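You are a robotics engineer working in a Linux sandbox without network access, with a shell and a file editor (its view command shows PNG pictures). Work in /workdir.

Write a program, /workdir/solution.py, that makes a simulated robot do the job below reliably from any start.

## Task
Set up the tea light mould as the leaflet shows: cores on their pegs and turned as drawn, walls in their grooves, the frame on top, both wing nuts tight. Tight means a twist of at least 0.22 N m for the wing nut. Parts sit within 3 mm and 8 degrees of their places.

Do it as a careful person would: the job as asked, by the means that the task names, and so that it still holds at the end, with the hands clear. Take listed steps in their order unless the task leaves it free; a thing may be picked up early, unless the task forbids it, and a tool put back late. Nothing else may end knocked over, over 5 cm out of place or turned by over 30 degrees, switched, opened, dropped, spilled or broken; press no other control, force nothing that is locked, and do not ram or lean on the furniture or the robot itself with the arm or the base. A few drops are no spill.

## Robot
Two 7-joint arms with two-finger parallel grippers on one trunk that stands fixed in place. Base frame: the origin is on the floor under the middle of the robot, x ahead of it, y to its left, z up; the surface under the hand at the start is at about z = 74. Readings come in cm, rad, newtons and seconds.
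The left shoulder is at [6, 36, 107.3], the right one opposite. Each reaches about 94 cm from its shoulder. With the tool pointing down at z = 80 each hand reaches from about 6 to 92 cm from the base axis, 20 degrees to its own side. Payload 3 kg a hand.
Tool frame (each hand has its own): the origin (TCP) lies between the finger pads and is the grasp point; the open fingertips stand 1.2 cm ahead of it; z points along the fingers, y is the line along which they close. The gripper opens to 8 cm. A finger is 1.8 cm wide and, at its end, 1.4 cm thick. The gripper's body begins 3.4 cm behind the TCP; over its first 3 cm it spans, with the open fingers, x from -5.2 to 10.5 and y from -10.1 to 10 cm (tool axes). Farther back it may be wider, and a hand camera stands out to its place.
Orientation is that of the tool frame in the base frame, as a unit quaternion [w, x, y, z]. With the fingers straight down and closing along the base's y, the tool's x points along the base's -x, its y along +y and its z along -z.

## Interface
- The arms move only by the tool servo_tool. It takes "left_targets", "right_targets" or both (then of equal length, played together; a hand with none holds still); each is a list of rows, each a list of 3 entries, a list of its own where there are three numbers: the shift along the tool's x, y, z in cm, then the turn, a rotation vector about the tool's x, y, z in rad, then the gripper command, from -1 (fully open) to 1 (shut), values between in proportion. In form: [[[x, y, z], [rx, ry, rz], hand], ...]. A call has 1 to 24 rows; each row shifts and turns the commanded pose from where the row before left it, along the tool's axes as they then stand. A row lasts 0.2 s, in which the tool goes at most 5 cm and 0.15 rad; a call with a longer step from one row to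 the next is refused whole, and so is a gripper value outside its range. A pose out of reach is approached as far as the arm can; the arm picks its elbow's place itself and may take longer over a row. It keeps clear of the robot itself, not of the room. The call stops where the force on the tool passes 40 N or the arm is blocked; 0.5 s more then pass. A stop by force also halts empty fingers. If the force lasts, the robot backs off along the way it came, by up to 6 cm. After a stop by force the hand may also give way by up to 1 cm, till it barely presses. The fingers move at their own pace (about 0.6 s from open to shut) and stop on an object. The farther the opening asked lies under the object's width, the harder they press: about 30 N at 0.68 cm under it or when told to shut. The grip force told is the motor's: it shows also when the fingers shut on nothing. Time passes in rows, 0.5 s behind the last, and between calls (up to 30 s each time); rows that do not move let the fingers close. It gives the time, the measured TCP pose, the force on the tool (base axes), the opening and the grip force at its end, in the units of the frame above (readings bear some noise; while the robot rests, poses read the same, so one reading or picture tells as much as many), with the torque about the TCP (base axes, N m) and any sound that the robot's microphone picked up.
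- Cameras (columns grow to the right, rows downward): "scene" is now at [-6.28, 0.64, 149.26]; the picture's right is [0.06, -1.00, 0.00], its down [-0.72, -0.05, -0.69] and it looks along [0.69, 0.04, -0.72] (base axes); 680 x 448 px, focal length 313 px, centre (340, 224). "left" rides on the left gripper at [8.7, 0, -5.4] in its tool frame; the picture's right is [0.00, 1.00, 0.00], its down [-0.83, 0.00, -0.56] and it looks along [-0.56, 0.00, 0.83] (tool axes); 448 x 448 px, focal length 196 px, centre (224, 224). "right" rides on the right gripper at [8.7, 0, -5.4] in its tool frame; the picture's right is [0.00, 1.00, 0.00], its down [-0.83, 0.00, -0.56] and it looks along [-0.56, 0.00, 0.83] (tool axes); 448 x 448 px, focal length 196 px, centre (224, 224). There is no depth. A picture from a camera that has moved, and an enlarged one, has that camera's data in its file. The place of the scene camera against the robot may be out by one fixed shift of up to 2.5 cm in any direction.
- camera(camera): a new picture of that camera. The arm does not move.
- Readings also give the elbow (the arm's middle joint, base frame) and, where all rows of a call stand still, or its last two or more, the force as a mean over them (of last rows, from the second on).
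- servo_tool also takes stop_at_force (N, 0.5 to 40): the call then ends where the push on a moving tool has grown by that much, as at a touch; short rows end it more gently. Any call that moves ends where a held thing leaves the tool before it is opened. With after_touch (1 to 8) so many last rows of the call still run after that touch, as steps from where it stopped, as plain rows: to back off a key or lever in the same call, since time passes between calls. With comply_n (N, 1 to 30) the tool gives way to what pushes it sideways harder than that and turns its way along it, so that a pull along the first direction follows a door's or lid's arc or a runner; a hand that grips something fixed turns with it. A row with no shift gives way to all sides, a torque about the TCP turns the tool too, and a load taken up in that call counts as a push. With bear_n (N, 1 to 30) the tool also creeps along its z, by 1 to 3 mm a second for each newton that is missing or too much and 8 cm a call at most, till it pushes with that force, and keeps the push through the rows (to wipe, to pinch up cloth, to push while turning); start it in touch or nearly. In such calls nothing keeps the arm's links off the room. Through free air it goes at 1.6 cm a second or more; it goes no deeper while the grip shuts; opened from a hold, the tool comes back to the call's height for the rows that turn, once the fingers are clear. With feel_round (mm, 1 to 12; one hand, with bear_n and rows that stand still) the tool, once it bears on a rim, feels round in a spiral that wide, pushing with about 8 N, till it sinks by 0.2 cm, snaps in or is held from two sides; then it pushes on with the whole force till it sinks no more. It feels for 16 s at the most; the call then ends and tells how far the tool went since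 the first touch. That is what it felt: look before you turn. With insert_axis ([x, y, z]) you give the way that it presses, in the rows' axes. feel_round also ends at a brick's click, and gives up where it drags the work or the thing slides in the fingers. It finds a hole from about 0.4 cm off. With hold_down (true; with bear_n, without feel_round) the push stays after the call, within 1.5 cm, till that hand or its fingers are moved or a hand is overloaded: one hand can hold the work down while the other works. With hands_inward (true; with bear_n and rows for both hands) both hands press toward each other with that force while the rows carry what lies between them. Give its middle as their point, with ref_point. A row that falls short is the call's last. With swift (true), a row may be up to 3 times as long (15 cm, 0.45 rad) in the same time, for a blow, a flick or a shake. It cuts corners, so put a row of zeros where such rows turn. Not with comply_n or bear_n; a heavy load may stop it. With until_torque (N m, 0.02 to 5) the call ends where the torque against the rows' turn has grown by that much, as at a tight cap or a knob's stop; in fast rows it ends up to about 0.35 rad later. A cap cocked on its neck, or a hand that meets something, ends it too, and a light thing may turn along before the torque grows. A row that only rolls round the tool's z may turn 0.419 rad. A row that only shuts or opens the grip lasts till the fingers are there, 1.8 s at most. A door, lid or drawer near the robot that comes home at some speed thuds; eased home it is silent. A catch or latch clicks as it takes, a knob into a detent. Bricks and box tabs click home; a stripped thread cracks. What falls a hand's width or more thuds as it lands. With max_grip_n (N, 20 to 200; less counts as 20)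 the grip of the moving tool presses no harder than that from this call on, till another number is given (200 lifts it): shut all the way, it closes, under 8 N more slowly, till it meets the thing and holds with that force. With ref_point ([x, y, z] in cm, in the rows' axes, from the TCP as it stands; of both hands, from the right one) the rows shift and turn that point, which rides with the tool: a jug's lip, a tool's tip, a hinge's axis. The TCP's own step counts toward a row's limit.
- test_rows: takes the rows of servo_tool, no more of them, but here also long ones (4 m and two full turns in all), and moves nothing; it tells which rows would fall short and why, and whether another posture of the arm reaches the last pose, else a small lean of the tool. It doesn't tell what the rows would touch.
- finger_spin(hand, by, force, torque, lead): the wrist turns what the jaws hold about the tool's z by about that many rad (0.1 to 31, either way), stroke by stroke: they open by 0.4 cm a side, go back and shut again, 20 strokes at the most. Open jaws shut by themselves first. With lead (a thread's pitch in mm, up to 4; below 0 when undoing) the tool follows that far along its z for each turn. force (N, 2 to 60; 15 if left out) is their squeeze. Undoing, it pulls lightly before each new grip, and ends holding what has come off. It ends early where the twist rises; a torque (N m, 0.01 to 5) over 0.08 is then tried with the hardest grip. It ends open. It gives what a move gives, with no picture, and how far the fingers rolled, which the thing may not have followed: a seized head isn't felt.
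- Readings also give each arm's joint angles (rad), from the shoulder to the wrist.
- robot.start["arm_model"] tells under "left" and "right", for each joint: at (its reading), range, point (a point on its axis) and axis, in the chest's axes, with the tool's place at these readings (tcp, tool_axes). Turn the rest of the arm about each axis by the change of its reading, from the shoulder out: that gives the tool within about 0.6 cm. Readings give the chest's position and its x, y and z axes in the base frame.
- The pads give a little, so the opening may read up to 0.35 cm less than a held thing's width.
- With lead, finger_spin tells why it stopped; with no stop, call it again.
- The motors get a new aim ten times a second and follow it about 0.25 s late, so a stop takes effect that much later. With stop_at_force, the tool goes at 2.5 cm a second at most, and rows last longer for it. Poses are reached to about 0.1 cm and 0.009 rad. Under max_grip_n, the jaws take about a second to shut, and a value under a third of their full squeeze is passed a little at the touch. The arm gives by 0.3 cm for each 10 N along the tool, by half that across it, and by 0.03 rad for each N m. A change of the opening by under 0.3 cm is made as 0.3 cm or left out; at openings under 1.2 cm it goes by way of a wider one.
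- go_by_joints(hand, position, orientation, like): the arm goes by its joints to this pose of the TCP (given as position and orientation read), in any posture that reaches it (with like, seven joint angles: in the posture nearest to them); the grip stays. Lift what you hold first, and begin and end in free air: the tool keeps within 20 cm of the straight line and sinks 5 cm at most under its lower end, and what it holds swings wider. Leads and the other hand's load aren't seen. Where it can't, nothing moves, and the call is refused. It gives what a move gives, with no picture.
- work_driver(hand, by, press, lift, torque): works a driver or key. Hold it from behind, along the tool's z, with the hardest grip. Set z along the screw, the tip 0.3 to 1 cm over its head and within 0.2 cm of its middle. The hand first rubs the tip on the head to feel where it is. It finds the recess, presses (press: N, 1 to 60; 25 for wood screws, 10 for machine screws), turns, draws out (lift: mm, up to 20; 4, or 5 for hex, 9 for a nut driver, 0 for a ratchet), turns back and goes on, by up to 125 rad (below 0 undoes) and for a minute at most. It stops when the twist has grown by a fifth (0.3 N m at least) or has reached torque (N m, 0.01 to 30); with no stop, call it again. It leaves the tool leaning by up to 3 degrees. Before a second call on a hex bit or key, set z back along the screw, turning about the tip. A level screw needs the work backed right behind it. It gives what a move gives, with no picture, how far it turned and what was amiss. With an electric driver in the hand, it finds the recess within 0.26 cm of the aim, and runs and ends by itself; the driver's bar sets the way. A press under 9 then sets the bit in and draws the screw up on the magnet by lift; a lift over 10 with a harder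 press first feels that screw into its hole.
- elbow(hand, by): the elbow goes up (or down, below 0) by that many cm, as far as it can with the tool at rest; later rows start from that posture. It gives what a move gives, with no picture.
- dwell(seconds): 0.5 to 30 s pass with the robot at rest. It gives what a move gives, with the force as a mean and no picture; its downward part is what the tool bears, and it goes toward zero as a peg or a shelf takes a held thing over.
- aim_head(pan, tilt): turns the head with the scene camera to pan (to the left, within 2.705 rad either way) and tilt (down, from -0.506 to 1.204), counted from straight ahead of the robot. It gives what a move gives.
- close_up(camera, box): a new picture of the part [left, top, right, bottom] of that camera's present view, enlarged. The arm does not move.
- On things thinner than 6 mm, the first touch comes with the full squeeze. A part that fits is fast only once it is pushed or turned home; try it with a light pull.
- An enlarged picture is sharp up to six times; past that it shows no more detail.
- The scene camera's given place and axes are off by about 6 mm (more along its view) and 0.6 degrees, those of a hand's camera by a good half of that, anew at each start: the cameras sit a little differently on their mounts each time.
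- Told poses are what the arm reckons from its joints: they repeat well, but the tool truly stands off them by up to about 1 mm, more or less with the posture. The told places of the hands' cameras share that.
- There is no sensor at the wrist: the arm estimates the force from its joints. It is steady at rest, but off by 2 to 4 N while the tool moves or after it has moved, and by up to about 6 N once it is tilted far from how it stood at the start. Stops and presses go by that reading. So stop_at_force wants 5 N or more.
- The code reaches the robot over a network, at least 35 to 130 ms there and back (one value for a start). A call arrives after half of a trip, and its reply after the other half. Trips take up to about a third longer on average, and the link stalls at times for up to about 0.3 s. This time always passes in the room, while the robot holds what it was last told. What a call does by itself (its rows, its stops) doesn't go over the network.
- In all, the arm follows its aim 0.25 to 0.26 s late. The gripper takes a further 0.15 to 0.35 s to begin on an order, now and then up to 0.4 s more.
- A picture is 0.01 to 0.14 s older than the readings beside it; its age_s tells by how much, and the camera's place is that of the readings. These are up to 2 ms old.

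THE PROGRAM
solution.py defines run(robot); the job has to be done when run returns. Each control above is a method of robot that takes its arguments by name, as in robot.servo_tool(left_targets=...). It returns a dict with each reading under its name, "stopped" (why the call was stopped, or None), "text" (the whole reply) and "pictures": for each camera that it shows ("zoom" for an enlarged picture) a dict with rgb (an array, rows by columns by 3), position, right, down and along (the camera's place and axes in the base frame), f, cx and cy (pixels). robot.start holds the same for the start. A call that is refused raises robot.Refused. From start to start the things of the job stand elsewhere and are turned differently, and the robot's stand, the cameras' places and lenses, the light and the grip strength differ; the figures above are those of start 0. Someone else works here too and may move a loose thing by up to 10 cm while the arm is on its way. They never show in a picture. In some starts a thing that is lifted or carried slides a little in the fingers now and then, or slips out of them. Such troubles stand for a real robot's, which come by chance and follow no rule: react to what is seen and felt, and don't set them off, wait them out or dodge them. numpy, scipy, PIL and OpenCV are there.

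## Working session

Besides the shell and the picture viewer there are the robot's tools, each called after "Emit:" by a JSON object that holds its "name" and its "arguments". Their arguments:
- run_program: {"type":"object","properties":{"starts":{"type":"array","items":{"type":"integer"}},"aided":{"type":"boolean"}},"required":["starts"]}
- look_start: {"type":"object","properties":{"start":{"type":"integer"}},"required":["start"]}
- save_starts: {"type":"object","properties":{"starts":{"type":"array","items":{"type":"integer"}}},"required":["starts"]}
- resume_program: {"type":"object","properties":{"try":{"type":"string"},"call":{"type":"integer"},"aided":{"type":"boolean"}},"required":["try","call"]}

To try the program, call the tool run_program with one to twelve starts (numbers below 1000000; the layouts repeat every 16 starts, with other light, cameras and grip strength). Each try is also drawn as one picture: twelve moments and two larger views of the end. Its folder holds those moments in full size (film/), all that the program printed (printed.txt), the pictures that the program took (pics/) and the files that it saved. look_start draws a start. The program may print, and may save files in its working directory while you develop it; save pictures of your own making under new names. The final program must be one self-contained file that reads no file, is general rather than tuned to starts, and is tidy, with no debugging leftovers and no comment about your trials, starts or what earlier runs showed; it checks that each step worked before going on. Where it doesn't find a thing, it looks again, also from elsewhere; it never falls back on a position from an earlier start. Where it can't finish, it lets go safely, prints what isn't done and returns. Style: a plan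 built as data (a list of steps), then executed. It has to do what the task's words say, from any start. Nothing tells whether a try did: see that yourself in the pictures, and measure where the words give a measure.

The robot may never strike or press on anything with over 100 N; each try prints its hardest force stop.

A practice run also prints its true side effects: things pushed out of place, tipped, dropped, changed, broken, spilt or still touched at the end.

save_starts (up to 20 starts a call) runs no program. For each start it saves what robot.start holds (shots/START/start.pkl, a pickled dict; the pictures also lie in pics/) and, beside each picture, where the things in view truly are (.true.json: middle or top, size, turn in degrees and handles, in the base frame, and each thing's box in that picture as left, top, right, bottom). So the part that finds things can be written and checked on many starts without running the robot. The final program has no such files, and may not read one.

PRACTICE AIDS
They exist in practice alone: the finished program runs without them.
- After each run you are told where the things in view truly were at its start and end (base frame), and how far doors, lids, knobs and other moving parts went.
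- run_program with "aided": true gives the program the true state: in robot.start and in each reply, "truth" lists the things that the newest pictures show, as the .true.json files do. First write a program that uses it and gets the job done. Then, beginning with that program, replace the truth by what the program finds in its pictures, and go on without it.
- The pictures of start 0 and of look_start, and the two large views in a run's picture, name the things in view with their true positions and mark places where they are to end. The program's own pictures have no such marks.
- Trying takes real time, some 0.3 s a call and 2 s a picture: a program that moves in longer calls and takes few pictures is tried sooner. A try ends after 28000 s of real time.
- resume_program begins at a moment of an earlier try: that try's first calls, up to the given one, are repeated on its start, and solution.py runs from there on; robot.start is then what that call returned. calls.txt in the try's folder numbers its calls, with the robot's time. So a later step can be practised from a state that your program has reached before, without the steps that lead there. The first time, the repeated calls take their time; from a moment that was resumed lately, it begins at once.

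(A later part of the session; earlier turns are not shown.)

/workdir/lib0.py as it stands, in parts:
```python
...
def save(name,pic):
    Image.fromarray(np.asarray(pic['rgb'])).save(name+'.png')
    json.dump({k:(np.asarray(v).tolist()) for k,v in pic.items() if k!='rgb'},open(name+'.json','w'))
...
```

Emit:
{"name": "run_program", "arguments": {"starts": [0,1,2,5,6,9,11,14], "aided": true}}

```text
start 0: the program ran to its end; ended at 749 s after 366 calls; force stops 0; side effects: none; picture: runs/030_start0/film.png
truly, at the start (base frame, cm): mould base middle [76.6, 14.8, 78.8], turned -89.0 degrees; star core middle [56.2, -14.4, 76.1], turned -103.0 degrees; heart core middle [65.1, 6.3, 76.1], turned 27.0 degrees; hexagon core middle [47.6, -16.1, 76.1], turned -161.0 degrees; grooved wall middle [72.4, 41.7, 77.0], turned 21.0 degrees; grooved wall middle [72.8, -30.7, 77.0], turned -60.0 degrees; cross wall middle [51.8, 5.0, 76.8], turned -179.0 degrees; cross wall middle [51.0, 45.5, 76.8], turned 55.0 degrees; cross wall middle [68.8, -0.5, 76.8], turned 19.0 degrees; cross wall middle [71.7, -6.7, 76.8], turned -91.0 degrees; clamp frame middle [55.7, 16.1, 75.3], turned -5.0 degrees; wing nut middle [45.7, 35.7, 75.5], turned -167.0 degrees; wing nut middle [60.6, -20.1, 75.5], turned 19.0 degrees; work board middle [63.4, 9.9, 74.4], turned -89.0 degrees
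truly, at the end (base frame, cm): mould base middle [76.5, 14.7, 78.8], turned -90.0 degrees; star core middle [76.7, 20.7, 77.7], turned -90.0 degrees; heart core middle [76.5, 14.6, 77.7], turned -90.0 degrees; hexagon core middle [76.5, 8.7, 77.7], turned 90.0 degrees; grooved wall middle [79.6, 14.7, 78.1], turned 90.0 degrees; grooved wall middle [55.3, -8.7, 77.1], turned -90.0 degrees; cross wall middle [51.8, 5.0, 76.8], turned -179.0 degrees; cross wall middle [51.0, 45.5, 76.8], turned 55.0 degrees; cross wall middle [68.8, -0.5, 76.8], turned 19.0 degrees; cross wall middle [71.7, -6.7, 76.8], turned -91.0 degrees; clamp frame middle [55.7, 16.1, 75.3], turned -5.0 degrees; wing nut middle [45.7, 35.7, 75.5], turned -167.0 degrees; wing nut middle [60.6, -20.1, 75.5], turned 19.0 degrees
Trouble: the mould base is not where it was.
Trouble: the star core is not where it was.
Trouble: a move of the left arm ended early: the arm fell short.
Trouble: the hexagon core is not where it was.
Trouble: the grooved wall sits askew in the fingers.
Trouble: the grooved wall sits askew in the fingers.
Trouble: the grooved wall sits askew in the fingers.
Trouble: the grooved wall sits askew in the fingers.
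Trouble: the grooved wall sits askew in the fingers.
Trouble: the grooved wall sits askew in the fingers.
Trouble: the grooved wall sits askew in the fingers.
Trouble: the grooved wall sits askew in the fingers.
Trouble: the grooved wall sits askew in the fingers.
Trouble: the grooved wall sits askew in the fingers.
Trouble: the grooved wall sits askew in the fingers.
Trouble: the grooved wall sits askew in the fingers.
Trouble: the grooved wall sits askew in the fingers.
Trouble: the grooved wall sits askew in the fingers.
Not done: front wall in its groove; second cross wall in its grooves; third cross wall in its grooves; first cross wall in its grooves; fourth cross wall in its grooves; frame on top; first wing nut on its stud; second wing nut on its stud; both wing nuts tight.

start 1: the program ran to its end; ended at 1390 s after 710 calls; force stops 0; side effects: none; picture: runs/030_start1/film.png
truly, at the start (base frame, cm): mould base middle [51.2, 9.9, 78.8], turned -90.0 degrees; star core middle [60.6, 5.6, 76.1], turned -142.0 degrees; heart core middle [53.3, 38.5, 76.1], turned 87.0 degrees; hexagon core middle [54.2, -33.3, 75.3], turned -141.0 degrees; grooved wall middle [38.7, 44.6, 77.0], turned -53.0 degrees; grooved wall middle [39.9, -24.5, 77.0], turned 149.0 degrees; cross wall middle [59.3, 27.3, 76.8], turned 150.0 degrees; cross wall middle [33.1, 31.4, 76.6], turned -69.0 degrees; cross wall middle [56.0, -12.8, 76.8], turned -36.0 degrees; cross wall middle [43.8, -11.6, 76.8], turned -162.0 degrees; clamp frame middle [39.4, 9.8, 75.3], turned -90.0 degrees; wing nut middle [49.1, 50.0, 75.5], turned -30.0 degrees; wing nut middle [67.4, 1.8, 75.5], turned 110.0 degrees; work board middle [51.2, 9.9, 74.4], turned -90.0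 degrees; mould leaflet middle [84.7, 6.1, 87.3], turned -96.0 degrees
truly, at the end (base frame, cm): mould base middle [51.2, 10.1, 78.8], turned -90.0 degrees; star core middle [51.5, 16.1, 77.7], turned -90.0 degrees; heart core middle [51.3, 10.1, 77.7], turned -90.0 degrees; hexagon core middle [51.2, 4.1, 77.7], turned -90.0 degrees; grooved wall middle [54.3, 10.0, 78.1], turned 90.0 degrees; grooved wall middle [48.1, 10.1, 78.1], turned -91.0 degrees; cross wall middle [51.3, 13.1, 78.4], turned -91.0 degrees; cross wall middle [51.2, 1.1, 78.4], turned 89.0 degrees; cross wall middle [51.3, 19.1, 78.4], turned -91.0 degrees; cross wall middle [51.2, 7.1, 78.4], turned -91.0 degrees; clamp frame middle [51.3, 10.1, 80.9], turned -90.0 degrees; wing nut middle [51.3, 22.0, 82.4], turned 175.0 degrees; wing nut middle [51.2, -1.8, 82.4], turned 52.0 degrees
Trouble: the wing nut is not where it was.
Trouble: the hexagon core slipped out of the fingers.
The mould is set up.

start 2: the program ran to its end; ended at 826 s after 479 calls; force stops 0; side effects: none; picture: runs/030_start2/film.png
truly, at the start (base frame, cm): mould base middle [51.6, 0.8, 78.8], turned -89.0 degrees; star core middle [38.9, -34.3, 76.1], turned 137.0 degrees; heart core middle [56.4, 40.6, 76.1], turned 89.0 degrees; hexagon core middle [45.3, -36.9, 76.1], turned 8.0 degrees; grooved wall middle [64.5, 15.3, 77.0], turned -55.0 degrees; grooved wall middle [59.0, -40.1, 77.0], turned 105.0 degrees; cross wall middle [30.8, 20.8, 74.5], turned -157.0 degrees; cross wall middle [61.6, 35.6, 76.8], turned -150.0 degrees; cross wall middle [61.8, -20.5, 76.8], turned 144.0 degrees; cross wall middle [66.5, -10.6, 76.8], turned 144.0 degrees; clamp frame middle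 [39.8, 0.6, 75.3], turned -89.0 degrees; wing nut middle [44.5, 25.0, 75.5], turned -64.0 degrees; wing nut middle [50.1, -41.8, 74.6], turned -44.0 degrees; work board middle [51.6, 0.8, 74.4], turned -89.0 degrees; mould leaflet middle [84.5, -10.5, 87.3], turned -85.0 degrees
truly, at the end (base frame, cm): mould base middle [51.6, 0.7, 78.8], turned -89.0 degrees; star core middle [51.7, 6.8, 77.7], turned -89.0 degrees; heart core middle [51.6, 0.7, 77.7], turned -90.0 degrees; hexagon core middle [51.7, -5.2, 77.7], turned -89.0 degrees; grooved wall middle [48.5, 0.7, 78.1], turned -89.0 degrees; grooved wall middle [54.8, 0.8, 78.1], turned 91.0 degrees; cross wall middle [30.8, 20.8, 74.5], turned -165.0 degrees; cross wall middle [51.5, 9.8, 78.4], turned -89.0 degrees; cross wall middle [51.7, -2.3, 78.4], turned 90.0 degrees; cross wall middle [51.6, 3.7, 78.4], turned 91.0 degrees; clamp frame middle [39.8, 0.6, 75.3], turned -89.0 degrees; wing nut middle [44.5, 25.0, 75.5], turned -64.0 degrees; wing nut middle [50.1, -41.8, 74.6], turned -44.0 degrees
Trouble: the grooved wall is not where it was.
Trouble: no clear way for the right arm.
Trouble: a move of the right arm ended early: the arm fell short.
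Trouble: a move of the right arm ended early: the arm fell short.
Trouble: a move of the right arm ended early: the arm fell short.
Trouble: a move of the right arm ended early: the arm fell short.
Trouble: a move of the right arm ended early: the arm fell short.
Trouble: a move of the right arm ended early: the arm fell short.
Trouble: a move of the right arm ended early: the arm fell short.
Trouble: a move of the right arm ended early: the arm fell short.
Trouble: a move of the right arm ended early: the arm fell short.
Trouble: a move of the right arm ended early: the arm fell short.
Trouble: a move of the right arm ended early: the arm fell short.
Trouble: a move of the right arm ended early: the arm fell short.
Trouble: a move of the right arm ended early: the arm fell short.
Trouble: a move of the right arm ended early: the arm fell short.
Trouble: a move of the right arm ended early: the arm fell short.
Trouble: a move of the right arm ended early: the arm fell short.
Not done: fourth cross wall in its grooves; frame on top; first wing nut on its stud; second wing nut on its stud; both wing nuts tight.

start 5: the program ran to its end; ended at 1392 s after 665 calls; force stops 0; side effects: none; picture: runs/030_start5/film.png
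truly, at the start (base frame, cm): mould base middle [65.6, 0.0, 78.8], turned -90.0 degrees; star core middle [77.1, -7.8, 76.1], turned -111.0 degrees; heart core middle [74.6, 8.0, 76.1], turned 1.0 degrees; hexagon core middle [69.0, -37.9, 76.1], turned 145.0 degrees; grooved wall middle [66.0, 39.1, 77.0], turned -32.0 degrees; grooved wall middle [53.7, -31.9, 77.0], turned 87.0 degrees; cross wall middle [69.1, 21.9, 76.8], turned -108.0 degrees; cross wall middle [56.1, 21.0, 76.8], turned 119.0 degrees; cross wall middle [76.0, -19.9, 76.8], turned -46.0 degrees; cross wall middle [64.3, -27.7, 76.8], turned 27.0 degrees; clamp frame middle [53.8, 0.0, 75.3], turned -90.0 degrees; wing nut middle [48.6, 22.0, 75.5], turned -52.0 degrees; wing nut middle [69.5, -28.3, 75.5], turned -117.0 degrees; work board middle [65.6, 0.0, 74.4], turned -90.0 degrees
truly, at the end (base frame, cm): mould base middle [64.1, 0.3, 78.8], turned -92.0 degrees; star core middle [64.5, 6.3, 77.7], turned -92.0 degrees; heart core middle [64.2, 0.3, 77.7], turned -92.0 degrees; hexagon core middle [64.0, -5.7, 77.7], turned 88.0 degrees; grooved wall middle [61.1, 0.4, 78.1], turned -92.0 degrees; grooved wall middle [67.3, 0.3, 78.1], turned 88.0 degrees; cross wall middle [63.9, -8.7, 78.4], turned -92.0 degrees; cross wall middle [64.3, 3.3, 78.4], turned 88.0 degrees; cross wall middle [64.1, -2.6, 78.4], turned 89.0 degrees; cross wall middle [64.5, 9.3, 78.4], turned -92.0 degrees; clamp frame middle [64.1, 0.3, 80.9], turned -92.0 degrees; wing nut middle [48.6, 22.0, 75.5], turned -52.0 degrees; wing nut middle [69.5, -28.3, 75.5], turned -117.0 degrees
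Trouble: the heart core slipped out of the fingers.
Trouble: a move of the right arm ended early: the arm fell short.
Trouble: the hexagon core is not in its place.
Trouble: the cross wall does not go into its place.
Trouble: the cross wall slipped out of the fingers.
Trouble: the cross wall slipped out of the fingers.
Trouble: a move of the left arm ended early: the arm fell short.
Trouble: there is no place for the clamp frame.
Trouble: there is no place for the clamp frame.
Trouble: there is no place for the clamp frame.
Trouble: there is no place for the clamp frame.
Trouble: there is no place for the clamp frame.
Trouble: there is no place for the clamp frame.
Trouble: there is no place for the clamp frame.
Trouble: there is no place for the clamp frame.
Trouble: there is no place for the clamp frame.
Trouble: there is no place for the clamp frame.
Trouble: there is no place for the clamp frame.
Not done: frame on top; first wing nut on its stud; second wing nut on its stud; both wing nuts tight.

start 6: the program ran to its end; ended at 900 s after 442 calls; force stops 0; side effects: none; picture: runs/030_start6/film.png
truly, at the start (base frame, cm): mould base middle [48.3, 3.3, 78.8], turned -89.0 degrees; star core middle [63.9, 1.6, 76.1], turned -6.0 degrees; heart core middle [57.8, 25.8, 76.1], turned -61.0 degrees; hexagon core middle [27.3, -6.9, 75.3], turned 85.0 degrees; grooved wall middle [49.8, 34.9, 77.0], turned 1.0 degrees; grooved wall middle [55.9, -27.1, 77.0], turned 172.0 degrees; cross wall middle [46.4, 40.5, 76.8], turned 109.0 degrees; cross wall middle [34.7, 38.1, 76.8], turned -48.0 degrees; cross wall middle [38.4, -31.2, 76.8], turned -69.0 degrees; cross wall middle [28.8, -14.2, 74.5], turned 6.0 degrees; clamp frame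 middle [36.5, 3.1, 75.3], turned -89.0 degrees; wing nut middle [61.1, 19.6, 75.5], turned -102.0 degrees; wing nut middle [59.8, 10.7, 75.5], turned 125.0 degrees; mould leaflet middle [78.9, 1.9, 87.3], turned -90.0 degrees; work board middle [48.3, 3.3, 74.4], turned -89.0 degrees
truly, at the end (base frame, cm): mould base middle [48.3, 3.3, 78.8], turned -89.0 degrees; star core middle [48.3, 9.3, 77.7], turned -89.0 degrees; heart core middle [48.3, 3.3, 77.7], turned -89.0 degrees; hexagon core middle [48.4, -2.7, 77.7], turned -89.0 degrees; grooved wall middle [45.2, 3.3, 78.1], turned -89.0 degrees; grooved wall middle [51.4, 3.4, 78.1], turned 91.0 degrees; cross wall middle [48.2, 6.3, 78.4], turned -89.0 degrees; cross wall middle [48.1, 12.4, 78.4], turned -89.0 degrees; cross wall middle [48.3, 0.4, 78.4], turned 91.0 degrees; cross wall middle [28.8, -14.3, 74.5], turned 77.0 degrees; clamp frame middle [36.5, 3.1, 75.3], turned -89.0 degrees; wing nut middle [61.1, 19.6, 75.5], turned -102.0 degrees; wing nut middle [59.8, 10.7, 75.5], turned 125.0 degrees
Trouble: the star core slipped out of the fingers.
Trouble: the star core slipped out of the fingers.
Trouble: no clear way for the right arm.
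Trouble: no clear way for the right arm.
Trouble: no clear way for the right arm.
Trouble: no clear way for the right arm.
Trouble: no clear way for the right arm.
Trouble: no clear way for the right arm.
Trouble: no clear way for the right arm.
Trouble: no clear way for the right arm.
Trouble: no clear way for the right arm.
Trouble: no clear way for the right arm.
Trouble: no clear way for the right arm.
Trouble: no clear way for the right arm.
Trouble: no clear way for the right arm.
Trouble: no clear way for the right arm.
Trouble: no clear way for the right arm.
Trouble: no clear way for the right arm.
Not done: fourth cross wall in its grooves; frame on top; first wing nut on its stud; second wing nut on its stud; both wing nuts tight.

start 9: the program ran to its end; ended at 1678 s after 635 calls; force stops 0; side effects: none; picture: runs/030_start9/film.png
truly, at the start (base frame, cm): mould base middle [60.4, 8.1, 78.8], turned 63.0 degrees; star core middle [32.1, -9.5, 75.4], turned -87.0 degrees; heart core middle [37.6, 31.3, 76.1], turned -77.0 degrees; hexagon core middle [42.8, -30.0, 76.1], turned -78.0 degrees; grooved wall middle [43.3, 38.4, 77.0], turned 1.0 degrees; grooved wall middle [55.1, -21.5, 77.0], turned -13.0 degrees; cross wall middle [62.3, 40.9, 76.8], turned 177.0 degrees; cross wall middle [58.5, 34.1, 76.8], turned -117.0 degrees; cross wall middle [56.8, -31.0, 76.8], turned 60.0 degrees; cross wall middle [67.5, -8.5, 76.8], turned -88.0 degrees; clamp frame middle [39.9, 7.4, 75.3], turned -90.0 degrees; wing nut middle [45.3, 45.6, 75.5], turned -128.0 degrees; wing nut middle [48.0, -12.6, 75.5], turned -108.0 degrees; mould leaflet middle [83.8, 16.3, 87.3], turned -92.0 degrees; work board middle [51.7,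 7.4, 74.4], turned -90.0 degrees
truly, at the end (base frame, cm): mould base middle [60.3, 9.2, 78.8], turned 62.0 degrees; star core middle [57.3, 4.0, 77.7], turned 62.0 degrees; heart core middle [60.3, 9.2, 77.7], turned 62.0 degrees; hexagon core middle [63.1, 14.5, 77.7], turned -118.0 degrees; grooved wall middle [63.0, 7.7, 78.1], turned 62.0 degrees; grooved wall middle [57.5, 10.7, 78.1], turned -118.0 degrees; cross wall middle [62.3, 40.9, 76.8], turned 177.0 degrees; cross wall middle [58.5, 34.1, 76.8], turned -117.0 degrees; cross wall middle [56.8, -31.0, 76.8], turned 60.0 degrees; cross wall middle [67.5, -8.5, 76.8], turned -88.0 degrees; clamp frame middle [39.9, 7.4, 75.3], turned -90.0 degrees; wing nut middle [45.3, 45.6, 75.5], turned -128.0 degrees; wing nut middle [48.0, -12.6, 75.5], turned -108.0 degrees
Trouble: a move of the left arm ended early: the arm fell short.
Trouble: the heart core is not in its place.
Trouble: a move of the left arm ended early: the arm fell short.
Trouble: the grooved wall is not in its place.
Trouble: the grooved wall is not where it was.
Trouble: the grooved wall is not where it was.
Trouble: the grooved wall is not where it was.
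Trouble: the grooved wall is not where it was.
Trouble: the grooved wall is not where it was.
Trouble: the grooved wall is not where it was.
Trouble: the grooved wall is not where it was.
Trouble: no clear way for the right arm.
Trouble: the grooved wall is not where it was.
Trouble: the grooved wall is not where it was.
Trouble: a move of the right arm ended early: the arm fell short.
Trouble: the grooved wall is not where it was.
Trouble: the grooved wall is not where it was.
Trouble: the grooved wall is not where it was.
Not done: front wall in its groove; second cross wall in its grooves; third cross wall in its grooves; first cross wall in its grooves; fourth cross wall in its grooves; frame on top; first wing nut on its stud; second wing nut on its stud; both wing nuts tight.

start 11: the program ran to its end; ended at 1765 s after 568 calls; force stops 0; side effects: none; picture: runs/030_start11/film.png
truly, at the start (base frame, cm): mould base middle [69.0, -0.2, 78.8], turned -83.0 degrees; star core middle [54.8, -23.4, 76.1], turned -22.0 degrees; heart core middle [64.9, 22.8, 76.1], turned -108.0 degrees; hexagon core middle [79.4, -10.1, 76.1], turned 120.0 degrees; grooved wall middle [72.3, 36.8, 77.0], turned -43.0 degrees; grooved wall middle [64.2, -29.1, 77.0], turned -118.0 degrees; cross wall middle [51.6, 16.0, 76.8], turned -124.0 degrees; cross wall middle [77.8, 14.3, 76.8], turned -14.0 degrees; cross wall middle [81.8, 4.4, 76.8], turned 13.0 degrees; cross wall middle [84.5, -20.1, 76.8], turned -144.0 degrees; clamp frame middle [56.4, -3.1, 75.3], turned -88.0 degrees; wing nut middle [48.5, 22.4, 74.6], turned -173.0 degrees; wing nut middle [74.0, -33.5, 75.5], turned 154.0 degrees; work board middle [68.1, -2.8, 74.4],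 turned -88.0 degrees
truly, at the end (base frame, cm): mould base middle [68.8, -0.2, 78.8], turned -83.0 degrees; star core middle [68.2, 5.8, 77.7], turned -81.0 degrees; heart core middle [68.8, -0.2, 77.7], turned -82.0 degrees; hexagon core middle [69.6, -6.1, 77.7], turned 98.0 degrees; grooved wall middle [71.8, 0.2, 78.1], turned 97.0 degrees; grooved wall middle [61.3, -27.4, 75.4], turned -119.0 degrees; cross wall middle [51.6, 16.0, 76.8], turned -124.0 degrees; cross wall middle [77.8, 14.3, 76.8], turned -14.0 degrees; cross wall middle [81.8, 4.4, 76.8], turned 13.0 degrees; cross wall middle [84.5, -20.1, 76.8], turned -144.0 degrees; clamp frame middle [56.4, -3.1, 75.3], turned -88.0 degrees; wing nut middle [48.5, 22.4, 74.6], turned -173.0 degrees; wing nut middle [74.0, -33.5, 75.5], turned 154.0 degrees
Trouble: the star core is not where it was.
Trouble: the grooved wall slipped out of the fingers.
Trouble: the grooved wall cannot be taken as it lies.
Trouble: the grooved wall cannot be taken as it lies.
Trouble: the grooved wall cannot be taken as it lies.
Trouble: the grooved wall cannot be taken as it lies.
Trouble: the grooved wall cannot be taken as it lies.
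Trouble: the grooved wall cannot be taken as it lies.
Trouble: the grooved wall cannot be taken as it lies.
Trouble: the grooved wall cannot be taken as it lies.
Trouble: the grooved wall cannot be taken as it lies.
Trouble: the grooved wall cannot be taken as it lies.
Trouble: the grooved wall cannot be taken as it lies.
Trouble: the grooved wall cannot be taken as it lies.
Trouble: the grooved wall cannot be taken as it lies.
Trouble: the grooved wall cannot be taken as it lies.
Trouble: the grooved wall cannot be taken as it lies.
Trouble: the grooved wall cannot be taken as it lies.
Not done: front wall in its groove; second cross wall in its grooves; third cross wall in its grooves; first cross wall in its grooves; fourth cross wall in its grooves; frame on top; first wing nut on its stud; second wing nut on its stud; both wing nuts tight.

start 14: the program ran to its end; ended at 2446 s after 1109 calls; force stops 0; side effects: none; picture: runs/030_start14/film.png
truly, at the start (base frame, cm): mould base middle [47.3, -9.3, 78.8], turned 87.0 degrees; star core middle [57.1, 4.4, 76.1], turned 151.0 degrees; heart core middle [40.8, 23.2, 76.1], turned 96.0 degrees; hexagon core middle [57.7, -8.3, 76.1], turned 113.0 degrees; grooved wall middle [45.4, 42.1, 77.0], turned 33.0 degrees; grooved wall middle [56.2, -33.8, 77.0], turned -81.0 degrees; cross wall middle [57.3, 40.4, 76.8], turned 175.0 degrees; cross wall middle [60.5, 18.7, 76.8], turned 129.0 degrees; cross wall middle [45.6, -28.9, 76.8], turned 116.0 degrees; cross wall middle [38.8, -35.0, 76.8], turned -151.0 degrees; clamp frame middle [34.8, 3.9, 75.3], turned -91.0 degrees; wing nut middle [59.3, 29.0, 75.5], turned 113.0 degrees; wing nut middle [64.3, -12.8, 74.7], turned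 -132.0 degrees; mould leaflet middle [79.0, 15.0, 87.3], turned -82.0 degrees; work board middle [46.6, 3.6, 74.4], turned -91.0 degrees
truly, at the end (base frame, cm): mould base middle [47.3, -9.3, 78.8], turned 87.0 degrees; star core middle [46.9, -15.2, 77.7], turned 87.0 degrees; heart core middle [47.3, -9.3, 77.7], turned 87.0 degrees; hexagon core middle [47.6, -3.3, 77.7], turned -93.0 degrees; grooved wall middle [50.4, -9.4, 78.1], turned 87.0 degrees; grooved wall middle [44.2, -9.2, 78.1], turned -93.0 degrees; cross wall middle [47.7, -0.3, 78.4], turned 88.0 degrees; cross wall middle [47.1, -12.3, 78.4], turned 87.0 degrees; cross wall middle [47.4, -6.3, 78.4], turned -92.0 degrees; cross wall middle [46.9, -18.3, 78.4], turned 87.0 degrees; clamp frame middle [47.3, -9.2, 80.9], turned -93.0 degrees; wing nut middle [46.7, -21.2, 83.0], turned -93.0 degrees; wing nut middle [64.3, -12.8, 74.7], turned -132.0 degrees
Trouble: the wing nut is not where it was.
Trouble: the grooved wall is not in its place.
Trouble: the wing nut is not where it was.
Trouble: the grooved wall is not in its place.
Trouble: the grooved wall is not in its place.
Trouble: the grooved wall is not in its place.
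Trouble: a move of the left arm ended early: the arm fell short.
Trouble: the grooved wall is not in its place.
Trouble: the wing nut is not where it was.
Trouble: the grooved wall is not in its place.
Trouble: the grooved wall is not in its place.
Trouble: the cross wall slipped out of the fingers.
Trouble: the cross wall is not where it was.
Trouble: the clamp frame is not where it was.
Trouble: the wing nut is not where it was.
Trouble: the wing nut cannot be taken as it lies.
Trouble: the wing nut cannot be taken as it lies.
Trouble: the wing nut cannot be taken as it lies.
Not done: second wing nut on its stud; both wing nuts tight.
```

```bash
cd /workdir; grep -nE "TROUBLE|STOP|gbj" runs/030_start0/log.txt | cut -c1-220 | head -12; sed -n '/STEP front wall/,$p' runs/030_start0/log.txt | head -14 | cut -c1-200; head -8 runs/030_start0/log.txt | cut -c1-200
```

```text
2: 114 TROUBLE the mould base is not where it was @ catch_up take_stock calibrate call 31
9: 260 TROUBLE the star core is not where it was @ bring examine call 85
32: 391   STOP servo_tool stopped in row 5 (left hand): it sank and bears again, or is held from two sides; the comm
49: 475 TROUBLE a move of the left arm ended early: the arm fell short @ bring shift let_go go call 187
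56: 549 TROUBLE the hexagon core is not where it was @ bring examine call 217
96: 754 TROUBLE the grooved wall sits askew in the fingers @ bring shift gauge call 330
99: 761 TROUBLE the grooved wall sits askew in the fingers @ catch_up free_hands set_down gauge call 332
102: 765 TROUBLE the grooved wall sits askew in the fingers @ catch_up free_hands set_down gauge call 334
105: 770 TROUBLE the grooved wall sits askew in the fingers @ catch_up free_hands set_down gauge call 336
108: 774 TROUBLE the grooved wall sits askew in the fingers @ catch_up free_hands set_down gauge call 338
111: 779 TROUBLE the grooved wall sits askew in the fingers @ catch_up free_hands set_down gauge call 340
114: 782 TROUBLE the grooved wall sits askew in the fingers @ catch_up free_hands set_down gauge call 342
 728 STEP front wall in its groove cp 315
 744     o050_loc_grooved e0.78 c0.82 [ 72.79 -30.11  76.97] moved [-0.44 -0.03 -0.1 ] up [ 0.04 -0.03 -1.  ] off level 0.55
 745   move grooved wall right cost 8.1 w1.20 tilt 32>30 home grasp [-1.45  0.   -0.26]
 747     o051_tr_grooved e0.72 c0.97 [-0.04 -0.03  0.  ] [ 0.  -0.   0.8]
 751   gap 1.18 29.7 [2.0, 1.6, 1.3]
 754     o052_tr_grooved e0.15 c0.50 [-0.1   0.24  0.03] [-1.8 -0.9  1.4]
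 754 TROUBLE the grooved wall sits askew in the fingers @ bring shift gauge call 330
 755   move grooved wall right cost 8.0 w1.18 tilt 32>30 [55.37 -8.22 79.3 ] grasp [-1.45  0.   -0.26]
 761     o053_tr_grooved e0.15 c0.66 [0.03 0.08 0.11] [-3.6  0.   0.8]
 761 TROUBLE the grooved wall sits askew in the fingers @ catch_up free_hands set_down gauge call 332
 762   move grooved wall right cost 8.0 w1.18 tilt 30>30 [55.37 -8.22 79.3 ] grasp [-1.45  0.   -0.26]
 765     o054_tr_grooved e0.21 c0.70 [0.03 0.43 0.03] [-4.2  0.4  1.6]
 765 TROUBLE the grooved wall sits askew in the fingers @ catch_up free_hands set_down gauge call 334
 766   move grooved wall right cost 8.0 w1.18 tilt 30>30 [55.37 -8.22 79.3 ] grasp [-1.45  0.   -0.26]
  88 parts star(56.0,-13.9) hear(64.9,7.0) hexa(47.2,-15.4) cros(68.6,0.2) cros(51.2,45.4) cros(51.6,5.6) cros(71.4,-6.1) clam(55.8,16.0) groo(72.9,-30.4) groo(72.6,41.2) wing(60.3,-19.5) wing(45.8,35
 114 TROUBLE the mould base is not where it was @ catch_up take_stock calibrate call 31
 172 parts star(56.0,-13.9) hear(64.9,7.0) hexa(47.2,-15.4) cros(51.2,45.4) cros(68.8,0.2) cros(71.4,-6.1) cros(52.1,5.0) clam(55.8,16.0) groo(72.6,41.2) groo(72.9,-30.4) wing(45.8,35.5) wing(60.3,-19
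 197 mount right [-1.31  0.22  0.24  0.02  2.16  1.26] base [76.81 14.74 74.8 ] yaw -90.14
 219 mount left [ 0.24 -0.06 -0.68 -0.18  0.    0.2 ] base [76.61 14.81 74.8 ] yaw -89.82
 238 parts star(56.4,-13.5) hear(65.1,6.5) hexa(48.0,-15.0) cros(51.1,45.6) cros(52.2,6.0) cros(72.2,-6.2) cros(69.0,-0.2) clam(55.6,16.1) groo(72.5,41.7) groo(73.2,-30.0) wing(61.0,-19.1) wing(45.6,3
 238 STEP star core on its peg cp 77
 260     o004_loc_star e0.33 c0.69 [ 56.35 -14.3   76.15] moved [-0.08 -0.78 -0.06] up [-0. -0.  1.] off level 0.00
```

```bash
cd /workdir && cat mont.py; sed -n 9,60p runs/030_start0/log.txt | cut -c1-170; python3 - <<'EOF'
from PIL import Image
import glob
fs=['o050','o051','o052']
ims=[Image.open(glob.glob('/workdir/runs/030_start0/%s*.jpg'%f)[0]) for f in fs]
W=sum(i.width for i in ims); o=Image.new('RGB',(W,448)); x=0
for i in ims: o.paste(i,(x,0)); x+=i.width
o.save('/tmp/a.png')
EOF
```

```text
import sys
from PIL import Image, ImageDraw
def mont(files,out,cols=3,scale=1.0,rot=False):
    ims=[Image.open(f).convert('RGB') for f in files]
    if rot: ims=[i.rotate(180) for i in ims]
    ims=[i.resize((int(i.width*scale),int(i.height*scale)),Image.LANCZOS) for i in ims]
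    w=max(i.width for i in ims);h=max(i.height for i in ims)
    W=Image.new('RGB',(w*cols,h*((len(ims)+cols-1)//cols)))
    for k,i in enumerate(ims):
        ImageDraw.Draw(i).text((3,3),files[k].split('/')[-1][:-4],fill=(255,0,0))
        W.paste(i,((k%cols)*w,(k//cols)*h))
    W.save(out)
if __name__=='__main__':
    mont(sys.argv[4:],sys.argv[1],int(sys.argv[2]),abs(float(sys.argv[3])),float(sys.argv[3])<0)
 260 TROUBLE the star core is not where it was @ bring examine call 85
 292 parts star(56.0,-14.8) hear(65.1,6.5) hexa(47.1,-15.2) cros(51.1,45.6) cros(51.6,5.7) cros(68.5,0.1) cros(71.4,-6.4) clam(55.6,16.1) groo(72.5,41.7) groo(72.4,-30.3)
 292 STEP star core on its peg cp 96
 306     o006_loc_star e0.54 c0.68 [ 56.27 -14.49  76.29] moved [0.27 0.31 0.02] up [0.06 0.07 1.  ] off level 0.39
 307   move star core left cost 2.8 w3.16 tilt 5>0 home grasp [-0.08 -0.12  2.7 ]
 312     o007_tr_star e0.50 c0.68 [-0.29  0.2  -0.  ] [-0.1 -0.   2.7]
 315   gap 3.14 29.8 [-0.7, -0.4, -0.1]
 317     o008_tr_star e0.62 c0.74 [-0.14 -0.04  0.03] [-0.8  0.8  0.4]
 334     o009_tr_star e0.81 c0.90 [ 0.22 -0.68  0.03] [ 1.2 -2.3  4.6]
 342   move star core left cost 5.5 w3.14 tilt 56>1 [60.1  27.97 74.8 ] grasp [0.09 0.16 2.67]
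 351     o010_tr_star e0.74 c0.81 [0.01 0.06 0.02] [-0.4  0.9  0.2]
 356 STEP star core on its peg cp 130
 366     o011_loc_star e0.77 c0.81 [60.11 27.8  76.15] moved [ 0.   -0.17 -0.  ] up [-0. -0.  1.] off level 0.00
 367   move star core left cost 0.9 w3.16 tilt 0>0 home grasp [ 0.08 -0.12  1.6 ]
 369     o012_tr_star e0.80 c0.69 [ 0.06 -0.01  0.  ] [ 0.  -0.  -0.3]
 372   gap 3.14 30.7 [-0.8, 0.9, 1.9]
 375     o013_tr_star e0.86 c0.81 [ 0.06 -0.01  0.08] [ 0.6 -0.4 -0. ]
 375   move star core left cost 0.6 w3.14 tilt 0>1 home grasp [ 0.15 -0.13  1.52]
 380     o014_tr_star e0.84 c0.73 [ 0.07 -0.01 -0.02] [0.  0.2 0.2]
 380     o015_tr_mould e0.93 c0.98 [-0.03  0.04  0.  ] [ 0.1 -0.   0.1]
 383     o016_tr_star e0.84 c0.73 [-0.04 -0.02  0.04] [ 0.1 -0.   0.2]
 384     o017_tr_mould e0.91 c0.97 [-0.01 -0.02  0.01] [ 0.  -0.   0.1]
 387 insert 0 0 left 0.84 [-0.5, 0.7, 1.2]
 391   STOP servo_tool stopped in row 5 (left hand): it sank and bears again, or is held from two sides; the comm
 391 feel [-0.01  0.01 -0.13] [-1.0, -0.6, 0.6] 343.9
 398     o018_tr_mould e0.89 c0.89 [ 0.01 -0.04 -0.01] [-0.1  0.  -0.2]
 398   check star core on i e0.88 [ 0.02  0.01 -0.03] 0.04  
 398 STEP heart core on its peg cp 160
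 406     o019_loc_heart e0.82 c0.98 [65.15  6.34 76.14] moved [ 0.07 -0.18 -0.01] up [-0.  0.  1.] off level 0.01
 407   move heart core left cost 0.4 w3.32 tilt 0>0 home grasp [0.  0.5 2.1]
 409     o020_tr_heart e0.87 c0.96 [-0.02  0.02 -0.  ] [-0.  -0.  -0.2]
 412   gap 3.26 29.9 [1.5, 0.6, 0.7]
 415     o021_tr_heart e0.82 c0.94 [ 0.08 -0.01 -0.04] [ 1.3  0.8 -0.1]
 415   move heart core left cost 0.2 w3.26 tilt 0>2 home grasp [-0.07  0.56  2.12]
 425     o022_tr_heart e0.82 c0.93 [0.06 0.06 0.02] [-0.   0.1  0.1]
 426     o023_tr_mould e0.94 c0.79 [ 0.06 -0.    0.01] [-0.   0.1  0. ]
 429     o024_tr_heart e0.82 c0.94 [-0.01  0.08 -0.03] [-0.1 -0.   0.1]
 429     o025_tr_mould e0.91 c0.72 [-0.02 -0.03  0.  ] [-0.   0.1  0. ]
 433 insert 0 0 left 0.89 [1.2, 1.2, 0.8]
 472 feel [-0.   -0.03 -0.04] [-0.1, 6.5, 5.5] 405.5
 475 TROUBLE a move of the left arm ended early: the arm fell short @ bring shift let_go go call 187
 513 parts hexa(47.1,-15.2) cros(51.1,45.6) cros(71.4,-6.4) cros(51.6,5.7) cros(68.5,-0.2) clam(55.6,16.1) groo(72.5,41.7) groo(72.4,-30.3) wing(45.6,35.9) wing(60.7,-19.
 529     o027_tr_mould e0.87 c0.96 [-0.09 -0.09 -0.01] [-0.  -0.  -0.4]
 529   check heart core on  e0.79 [-0.01 -0.05 -0.03] 0.07  
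 529 STEP hexagon core on its peg cp 206
 542     o028_loc_hexagon e0.47 c0.79 [ 47.99 -16.09  76.32] moved [ 0.88 -0.89  0.2 ] up [0.15 0.18 0.97] off level 0.77
 549     o029_loc_hexagon e0.42 c0.80 [ 47.95 -16.08  76.37] moved [-0.04  0.01  0.05] up [0.11 0.02 0.99] off level 0.46
 549 TROUBLE the hexagon core is not where it was @ bring examine call 217
 583 parts hexa(48.0,-15.0) cros(51.1,45.6) cros(52.2,6.0) cros(71.4,-6.4) cros(69.0,0.0) clam(55.6,16.1) groo(72.5,41.7) groo(73.2,-30.1) wing(45.6,35.9) wing(60.7,-19.1
 599     o031_tr_mould e0.93 c0.99 [ 0.01  0.02 -0.  ] [ 0. -0.  0.]
 599   check heart core on  e0.86 [ 0.01 -0.02 -0.01] 0.05  
 599 STEP hexagon core on its peg cp 233
```

View /tmp/a.png

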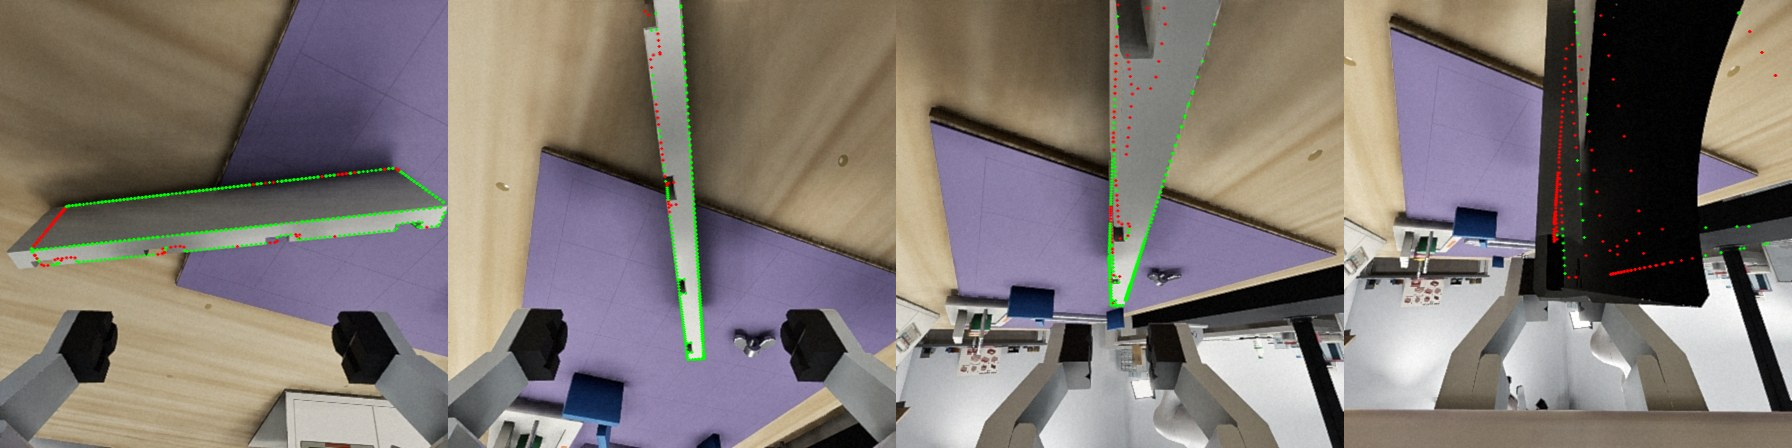

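```bash
cd /workdir && sed -n 183,189p runs/030_start0/calls.txt | cut -c1-260; ls runs/030_start0 | grep -v "^o0\|^cp"; for s in 2 5 9 14; do echo == $s; grep -B4 -m2 -E "fell short|no clear way" runs/030_start$s/log.txt | cut -c1-190; done
```

```text
183 385.0 s servo_tool
184 387.6 s servo_tool
185 405.5 s servo_tool
186 407.5 s servo_tool
187 408.7 s servo_tool
188 409.4 s servo_tool
189 415.1 s servo_tool
calls.txt
film
film.png
log.txt
pics
printed.txt
solution.py
== 2
 714     o074_tr_cross e0.85 c0.96 [ 0.07 -0.05  0.  ] [-0.  -0.   0.4]
 717   gap 5.66 23.1 [1.2, 2.6, -1.1]
 721     o075_tr_cross e0.88 c0.96 [0.02 0.05 0.03] [-2.5 -1.6 -0.5]
 731   move cross wall right cost 12.6 w5.66 tilt 45>48 home grasp [1.34 0.06 0.23]
 737 TROUBLE no clear way for the right arm @ bring shift insert travel cross route call 378
 744   move cross wall right cost 14.2 w5.66 tilt 45>48 [ 58.04 -26.14  78.8 ] grasp [1.34 0.06 0.23]
 751 TROUBLE a move of the right arm ended early: the arm fell short @ catch_up free_hands set_down travel cross go call 383
== 5
 532     o034_tr_hexagon e0.64 c0.93 [-0.06 -0.01 -0.04] [ 0.1  0.  -0. ]
 532     o035_tr_mould e0.88 c0.81 [ 0.   -0.01 -0.  ] [ 0. -0. -0.]
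 535 insert 0 0 left 0.81 [0.4, -1.4, 0.2]
 568 feel [-0.83 -0.01 -0.01] [-1.2, -9.2, 12.4] 484.0
 571 TROUBLE a move of the right arm ended early: the arm fell short @ bring shift let_go go call 222
--
1584     o133_tr_clamp e0.59 c0.58 [ 0.   -0.02 -0.03] [ 0.2 -0.2 -0.1]
1584     o134_tr_mould e0.83 c0.84 [-0.06  0.19  0.  ] [ 0.   0.  -0.4]
1596 insert -0.12135254915624209 0.08816778784387098 left 0.71 [0.4, 0.1, -0.7]
1643 feel [0.09 0.56 0.62] [1.0, 3.9, 6.5] 1350.5
1648 TROUBLE a move of the left arm ended early: the arm fell short @ bring shift insert go call 660
== 9
 354     o021_tr_heart e0.82 c0.94 [ 0.01  0.01 -0.01] [-0.1 -0.2  0. ]
 355     o022_tr_mould e0.87 c0.82 [ 0.    0.01 -0.  ] [-0. -0.  0.]
 358 insert 0 0 left 0.82 [-2.1, 1.2, 3.1]
 381 feel [-0.54  0.72 -0.  ] [-6.1, -4.7, 12.4] 283.6
 384 TROUBLE a move of the left arm ended early: the arm fell short @ bring shift let_go go call 140
--
 657     o053_tr_grooved e0.80 c0.95 [-0.02 -0.02  0.02] [-0.3  0.1 -0.1]
 657     o054_tr_mould e0.80 c0.75 [ 0.01 -0.04  0.  ] [ 0. -0.  0.]
 660 insert 0 0 left 0.23 [0.4, 2.1, 2.0]
 690 feel [ 0.46  0.51 -0.22] [10.6, 12.1, 7.0] 592.4
 693 TROUBLE a move of the left arm ended early: the arm fell short @ bring shift let_go go call 287
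== 14
1214     o111_tr_grooved e0.79 c0.89 [-0.03 -0.06 -0.03] [-0.2 -0.2  0.2]
1214     o112_tr_mould e0.93 c0.92 [-0.03  0.04 -0.  ] [-0.  -0.  -0.1]
1218 insert -0.12135254915624209 0.08816778784387098 left 0.48 [-0.9, 1.1, 1.0]
1249 feel [0.48 0.17 0.27] [-10.0, 6.4, 8.1] 1100.1
1251 TROUBLE a move of the left arm ended early: the arm fell short @ bring shift insert go call 523
```

```bash
cd /workdir && for s in 0 1 2 5 6 9 11 14; do echo "== $s"; awk '/STEP/{st=$3" "$4} /insert [-0]/{printf "%s: ins(%.2f,%.2f) left %s | ", st, $3,$4,$6} / feel /{ $1="";$2=""; sub(/\].*/,"]"); printf "feel%s | ", $0} /check/{if (NF && pend) {}} /STEP/{printf "\n"}' runs/030_start$s/log.txt | grep -v '^$' | cut -c1-330; done
```

```text
== 0
star core: ins(0.00,0.00) left 0.84 | feel  [-0.01 0.01 -0.13] | 
heart core: ins(0.00,0.00) left 0.89 | feel  [-0. -0.03 -0.04] | 
hexagon core: ins(0.00,0.00) left 0.09 | 
back wall: ins(0.00,0.00) left -0.03 | 
== 1
star core: ins(0.00,0.00) left 0.93 | feel  [ 0.02 -0.04 0.04] | 
heart core: ins(0.00,0.00) left 0.03 | 
hexagon core: ins(0.00,0.00) left 0.08 | 
back wall: ins(0.00,0.00) left -0.08 | 
front wall: ins(0.00,0.00) left -0.05 | 
second cross: ins(0.00,0.00) left -0.01 | 
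third cross: ins(0.00,0.00) left -0.01 | 
first cross: ins(0.00,0.00) left -0.02 | 
fourth cross: ins(0.00,0.00) left -0.07 | 
frame on: ins(0.00,0.00) left -0.01 | 
first wing: ins(0.00,0.00) left -0.16 | 
second wing: ins(0.00,0.00) left -0.14 | 
== 2
star core: ins(0.00,0.00) left 0.94 | feel  [-0.03 -0.05 0.05] | 
heart core: ins(0.00,0.00) left 0.02 | 
hexagon core: ins(0.00,0.00) left 0.05 | 
back wall: ins(0.00,0.00) left -0.06 | 
front wall: ins(0.00,0.00) left -0.05 | 
second cross: ins(0.00,0.00) left 0.03 | 
third cross: ins(0.00,0.00) left -0.03 | 
first cross: ins(0.00,0.00) left 0.02 | 
== 5
star core: ins(0.00,0.00) left 0.92 | feel  [ 0.02 -0.07 0.05] | 
heart core: ins(0.00,0.00) left 0.00 | 
hexagon core: ins(0.00,0.00) left 0.81 | feel  [-0.83 -0.01 -0.01] | 
back wall: ins(0.00,0.00) left -0.01 | 
front wall: ins(0.00,0.00) left -0.13 | 
second cross: ins(0.00,0.00) left -0.00 | 
third cross: ins(0.00,0.00) left -0.04 | 
first cross: ins(0.00,0.00) left -0.07 | 
fourth cross: ins(0.00,0.00) left 0.76 | fourth cross: ins(0.10,0.00) left 0.61 | fourth cross: ins(-0.10,0.00) left 2.15 | fourth cross: ins(0.00,0.20) left 0.91 | fourth cross: ins(0.00,-0.20) left 2.41 | fourth cross: ins(0.20,0.00) left 0.28 | fourth cross: ins(-0.20,0.00) left 2.13 | 
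fourth cross: ins(0.00,0.00) left -0.01 | 
frame on: ins(0.00,0.00) left 0.66 | feel  [-0.25 -0.04 0.6 ] | frame on: ins(0.15,0.00) left 0.88 | feel  [-0.18 -0.26 0.73] | frame on: ins(0.05,0.14) left 0.78 | feel  [0.11 0.35 0.73] | frame on: ins(-0.12,0.09) left 0.71 | feel  [0.09 0.56 0.62] | 
== 6
star core: ins(0.00,0.00) left 0.94 | feel  [-0.06 0.05 0.03] | 
heart core: ins(0.00,0.00) left -0.01 | 
hexagon core: ins(0.00,0.00) left 0.92 | feel  [ 0.02 -0.04 0.02] | 
back wall: ins(0.00,0.00) left 0.05 | 
front wall: ins(0.00,0.00) left -0.12 | 
second cross: ins(0.00,0.00) left 0.06 | 
third cross: ins(0.00,0.00) left 0.04 | 
first cross: ins(0.00,0.00) left 0.04 | 
== 9
star core: ins(0.00,0.00) left 0.90 | feel  [-0. 0.03 0.04] | 
heart core: ins(0.00,0.00) left 0.82 | feel  [-0.54 0.72 -0. ] | 
hexagon core: ins(0.00,0.00) left 0.95 | feel  [-0.07 -0.07 0.06] | 
back wall: ins(0.00,0.00) left -0.03 | 
front wall: ins(0.00,0.00) left 0.23 | feel  [ 0.46 0.51 -0.22] | 
== 11
star core: ins(0.00,0.00) left 0.94 | feel  [-0.11 -0.01 0.05] | 
heart core: ins(0.00,0.00) left 0.05 | 
hexagon core: ins(0.00,0.00) left 0.06 | 
back wall: ins(0.00,0.00) left -0.14 | 
== 14
star core: ins(0.00,0.00) left 1.05 | feel  [-0.07 -0.12 0.07] | 
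heart core: ins(0.00,0.00) left 0.05 | 
hexagon core: ins(0.00,0.00) left 0.02 | 
back wall: ins(0.00,0.00) left 0.12 | 
back wall: ins(0.00,0.00) left 0.06 | 
back wall: ins(0.00,0.00) left 0.06 | 
back wall: ins(0.00,0.00) left 0.10 | 
back wall: ins(0.00,0.00) left 0.01 | 
front wall: ins(0.00,0.00) left 0.94 | feel  [-0.24 0.34 0.36] | front wall: ins(0.15,0.00) left 0.61 | feel  [0.21 0.18 0.33] | front wall: ins(0.05,0.14) left 0.49 | feel  [0.45 0.06 0.29] | front wall: ins(-0.12,0.09) left 0.48 | feel  [0.48 0.17 0.27] | 
back wall: ins(0.00,0.00) left -0.08 | 
front wall: ins(0.00,0.00) left -0.07 | 
second cross: ins(0.00,0.00) left -0.12 | 
third cross: ins(0.00,0.00) left 0.00 | 
first cross: ins(0.00,0.00) left 0.01 | 
fourth cross: ins(0.00,0.00) left -0.07 | 
frame on: ins(0.00,0.00) left -0.10 | 
first wing: ins(0.00,0.00) left -0.18 | 
```

```bash
cd /workdir && sed -n '/STEP fourth cross/,$p' runs/030_start2/log.txt | head -18 | cut -c1-200; echo; sed -n '/STEP fourth cross/,$p' runs/030_start6/log.txt | head -14 | cut -c1-200; python3 mont.py /tmp/a.png 2 0.9 $(ls runs/030_start2/film/* | tail -3 | head -1) $(ls runs/030_start6/film/* | tail -3| head -1); ls runs/030_start2/film/
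```

```text
 690 STEP fourth cross wall in its grooves cp 356
 697     o073_loc_cross e0.78 c0.93 [30.84 20.8  74.49] moved [0.09 0.04 0.03] up [1. 0. 0.] off level 0.02
 702   move cross wall right cost 21.6 w5.70 tilt 45>45 home grasp [1.28 0.   0.13]
 714     o074_tr_cross e0.85 c0.96 [ 0.07 -0.05  0.  ] [-0.  -0.   0.4]
 717   gap 5.66 23.1 [1.2, 2.6, -1.1]
 721     o075_tr_cross e0.88 c0.96 [0.02 0.05 0.03] [-2.5 -1.6 -0.5]
 731   move cross wall right cost 12.6 w5.66 tilt 45>48 home grasp [1.34 0.06 0.23]
 737 TROUBLE no clear way for the right arm @ bring shift insert travel cross route call 378
 744   move cross wall right cost 14.2 w5.66 tilt 45>48 [ 58.04 -26.14  78.8 ] grasp [1.34 0.06 0.23]
 751 TROUBLE a move of the right arm ended early: the arm fell short @ catch_up free_hands set_down travel cross go call 383
 757   move cross wall right cost 14.2 w5.66 tilt 45>48 [ 58.04 -26.14  78.8 ] grasp [1.34 0.06 0.23]
 763 TROUBLE a move of the right arm ended early: the arm fell short @ catch_up free_hands set_down travel cross go call 388
 771   move cross wall right cost 14.2 w5.66 tilt 45>48 [ 58.04 -26.14  78.8 ] grasp [1.34 0.06 0.23]
 778 TROUBLE a move of the right arm ended early: the arm fell short @ catch_up free_hands set_down travel cross go call 393
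 782   move cross wall right cost 14.2 w5.66 tilt 45>48 [ 58.04 -26.14  78.8 ] grasp [1.34 0.06 0.23]
 790 TROUBLE a move of the right arm ended early: the arm fell short @ catch_up free_hands set_down travel cross go call 398
 795   move cross wall right cost 14.2 w5.66 tilt 45>48 [ 58.04 -26.14  78.8 ] grasp [1.34 0.06 0.23]
 802 TROUBLE a move of the right arm ended early: the arm fell short @ catch_up free_hands set_down travel cross go call 403

 863 STEP fourth cross wall in its grooves cp 418
 873     o081_loc_cross e0.83 c0.86 [ 28.82 -14.25  74.5 ] moved [-0.08 -0.05  0.08] up [ 1.  0. -0.] off level 0.00
 884   move cross wall right cost 19.2 w5.70 tilt 45>45 home grasp [1.28 0.   0.13]
 899     o082_tr_cross e0.86 c0.96 [ 0.16 -0.04  0.  ] [ 0.  -0.   0.2]
 903   gap 5.63 27.7 [-0.2, 2.5, 3.7]
 906     o083_tr_cross e0.85 c0.94 [-0.   -0.12  0.03] [-0.9 -2.3  0.2]
 912   move cross wall right cost 11.8 w5.63 tilt 45>47 home grasp [ 1.33 -0.12  0.15]
 913 TROUBLE no clear way for the right arm @ bring shift insert travel cross route call 435
 917   move cross wall right cost 12.4 w5.63 tilt 45>47 [ 46.02 -32.79  78.8 ] grasp [ 1.33 -0.12  0.15]
 918 TROUBLE no clear way for the right arm @ catch_up free_hands set_down travel cross route call 435
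 925   move cross wall right cost 12.4 w5.63 tilt 45>47 [ 46.02 -32.79  78.8 ] grasp [ 1.33 -0.12  0.15]
 927 TROUBLE no clear way for the right arm @ catch_up free_hands set_down travel cross route call 435
 931   move cross wall right cost 12.4 w5.63 tilt 45>47 [ 46.02 -32.79  78.8 ] grasp [ 1.33 -0.12  0.15]
 932 TROUBLE no clear way for the right arm @ catch_up free_hands set_down travel cross route call 435
00_0s.png
01_39s.png
02_71s.png
03_114s.png
04_151s.png
05_196s.png
06_259s.png
07_324s.png
08_424s.png
09_527s.png
10_691s.png
11_826s.png
```

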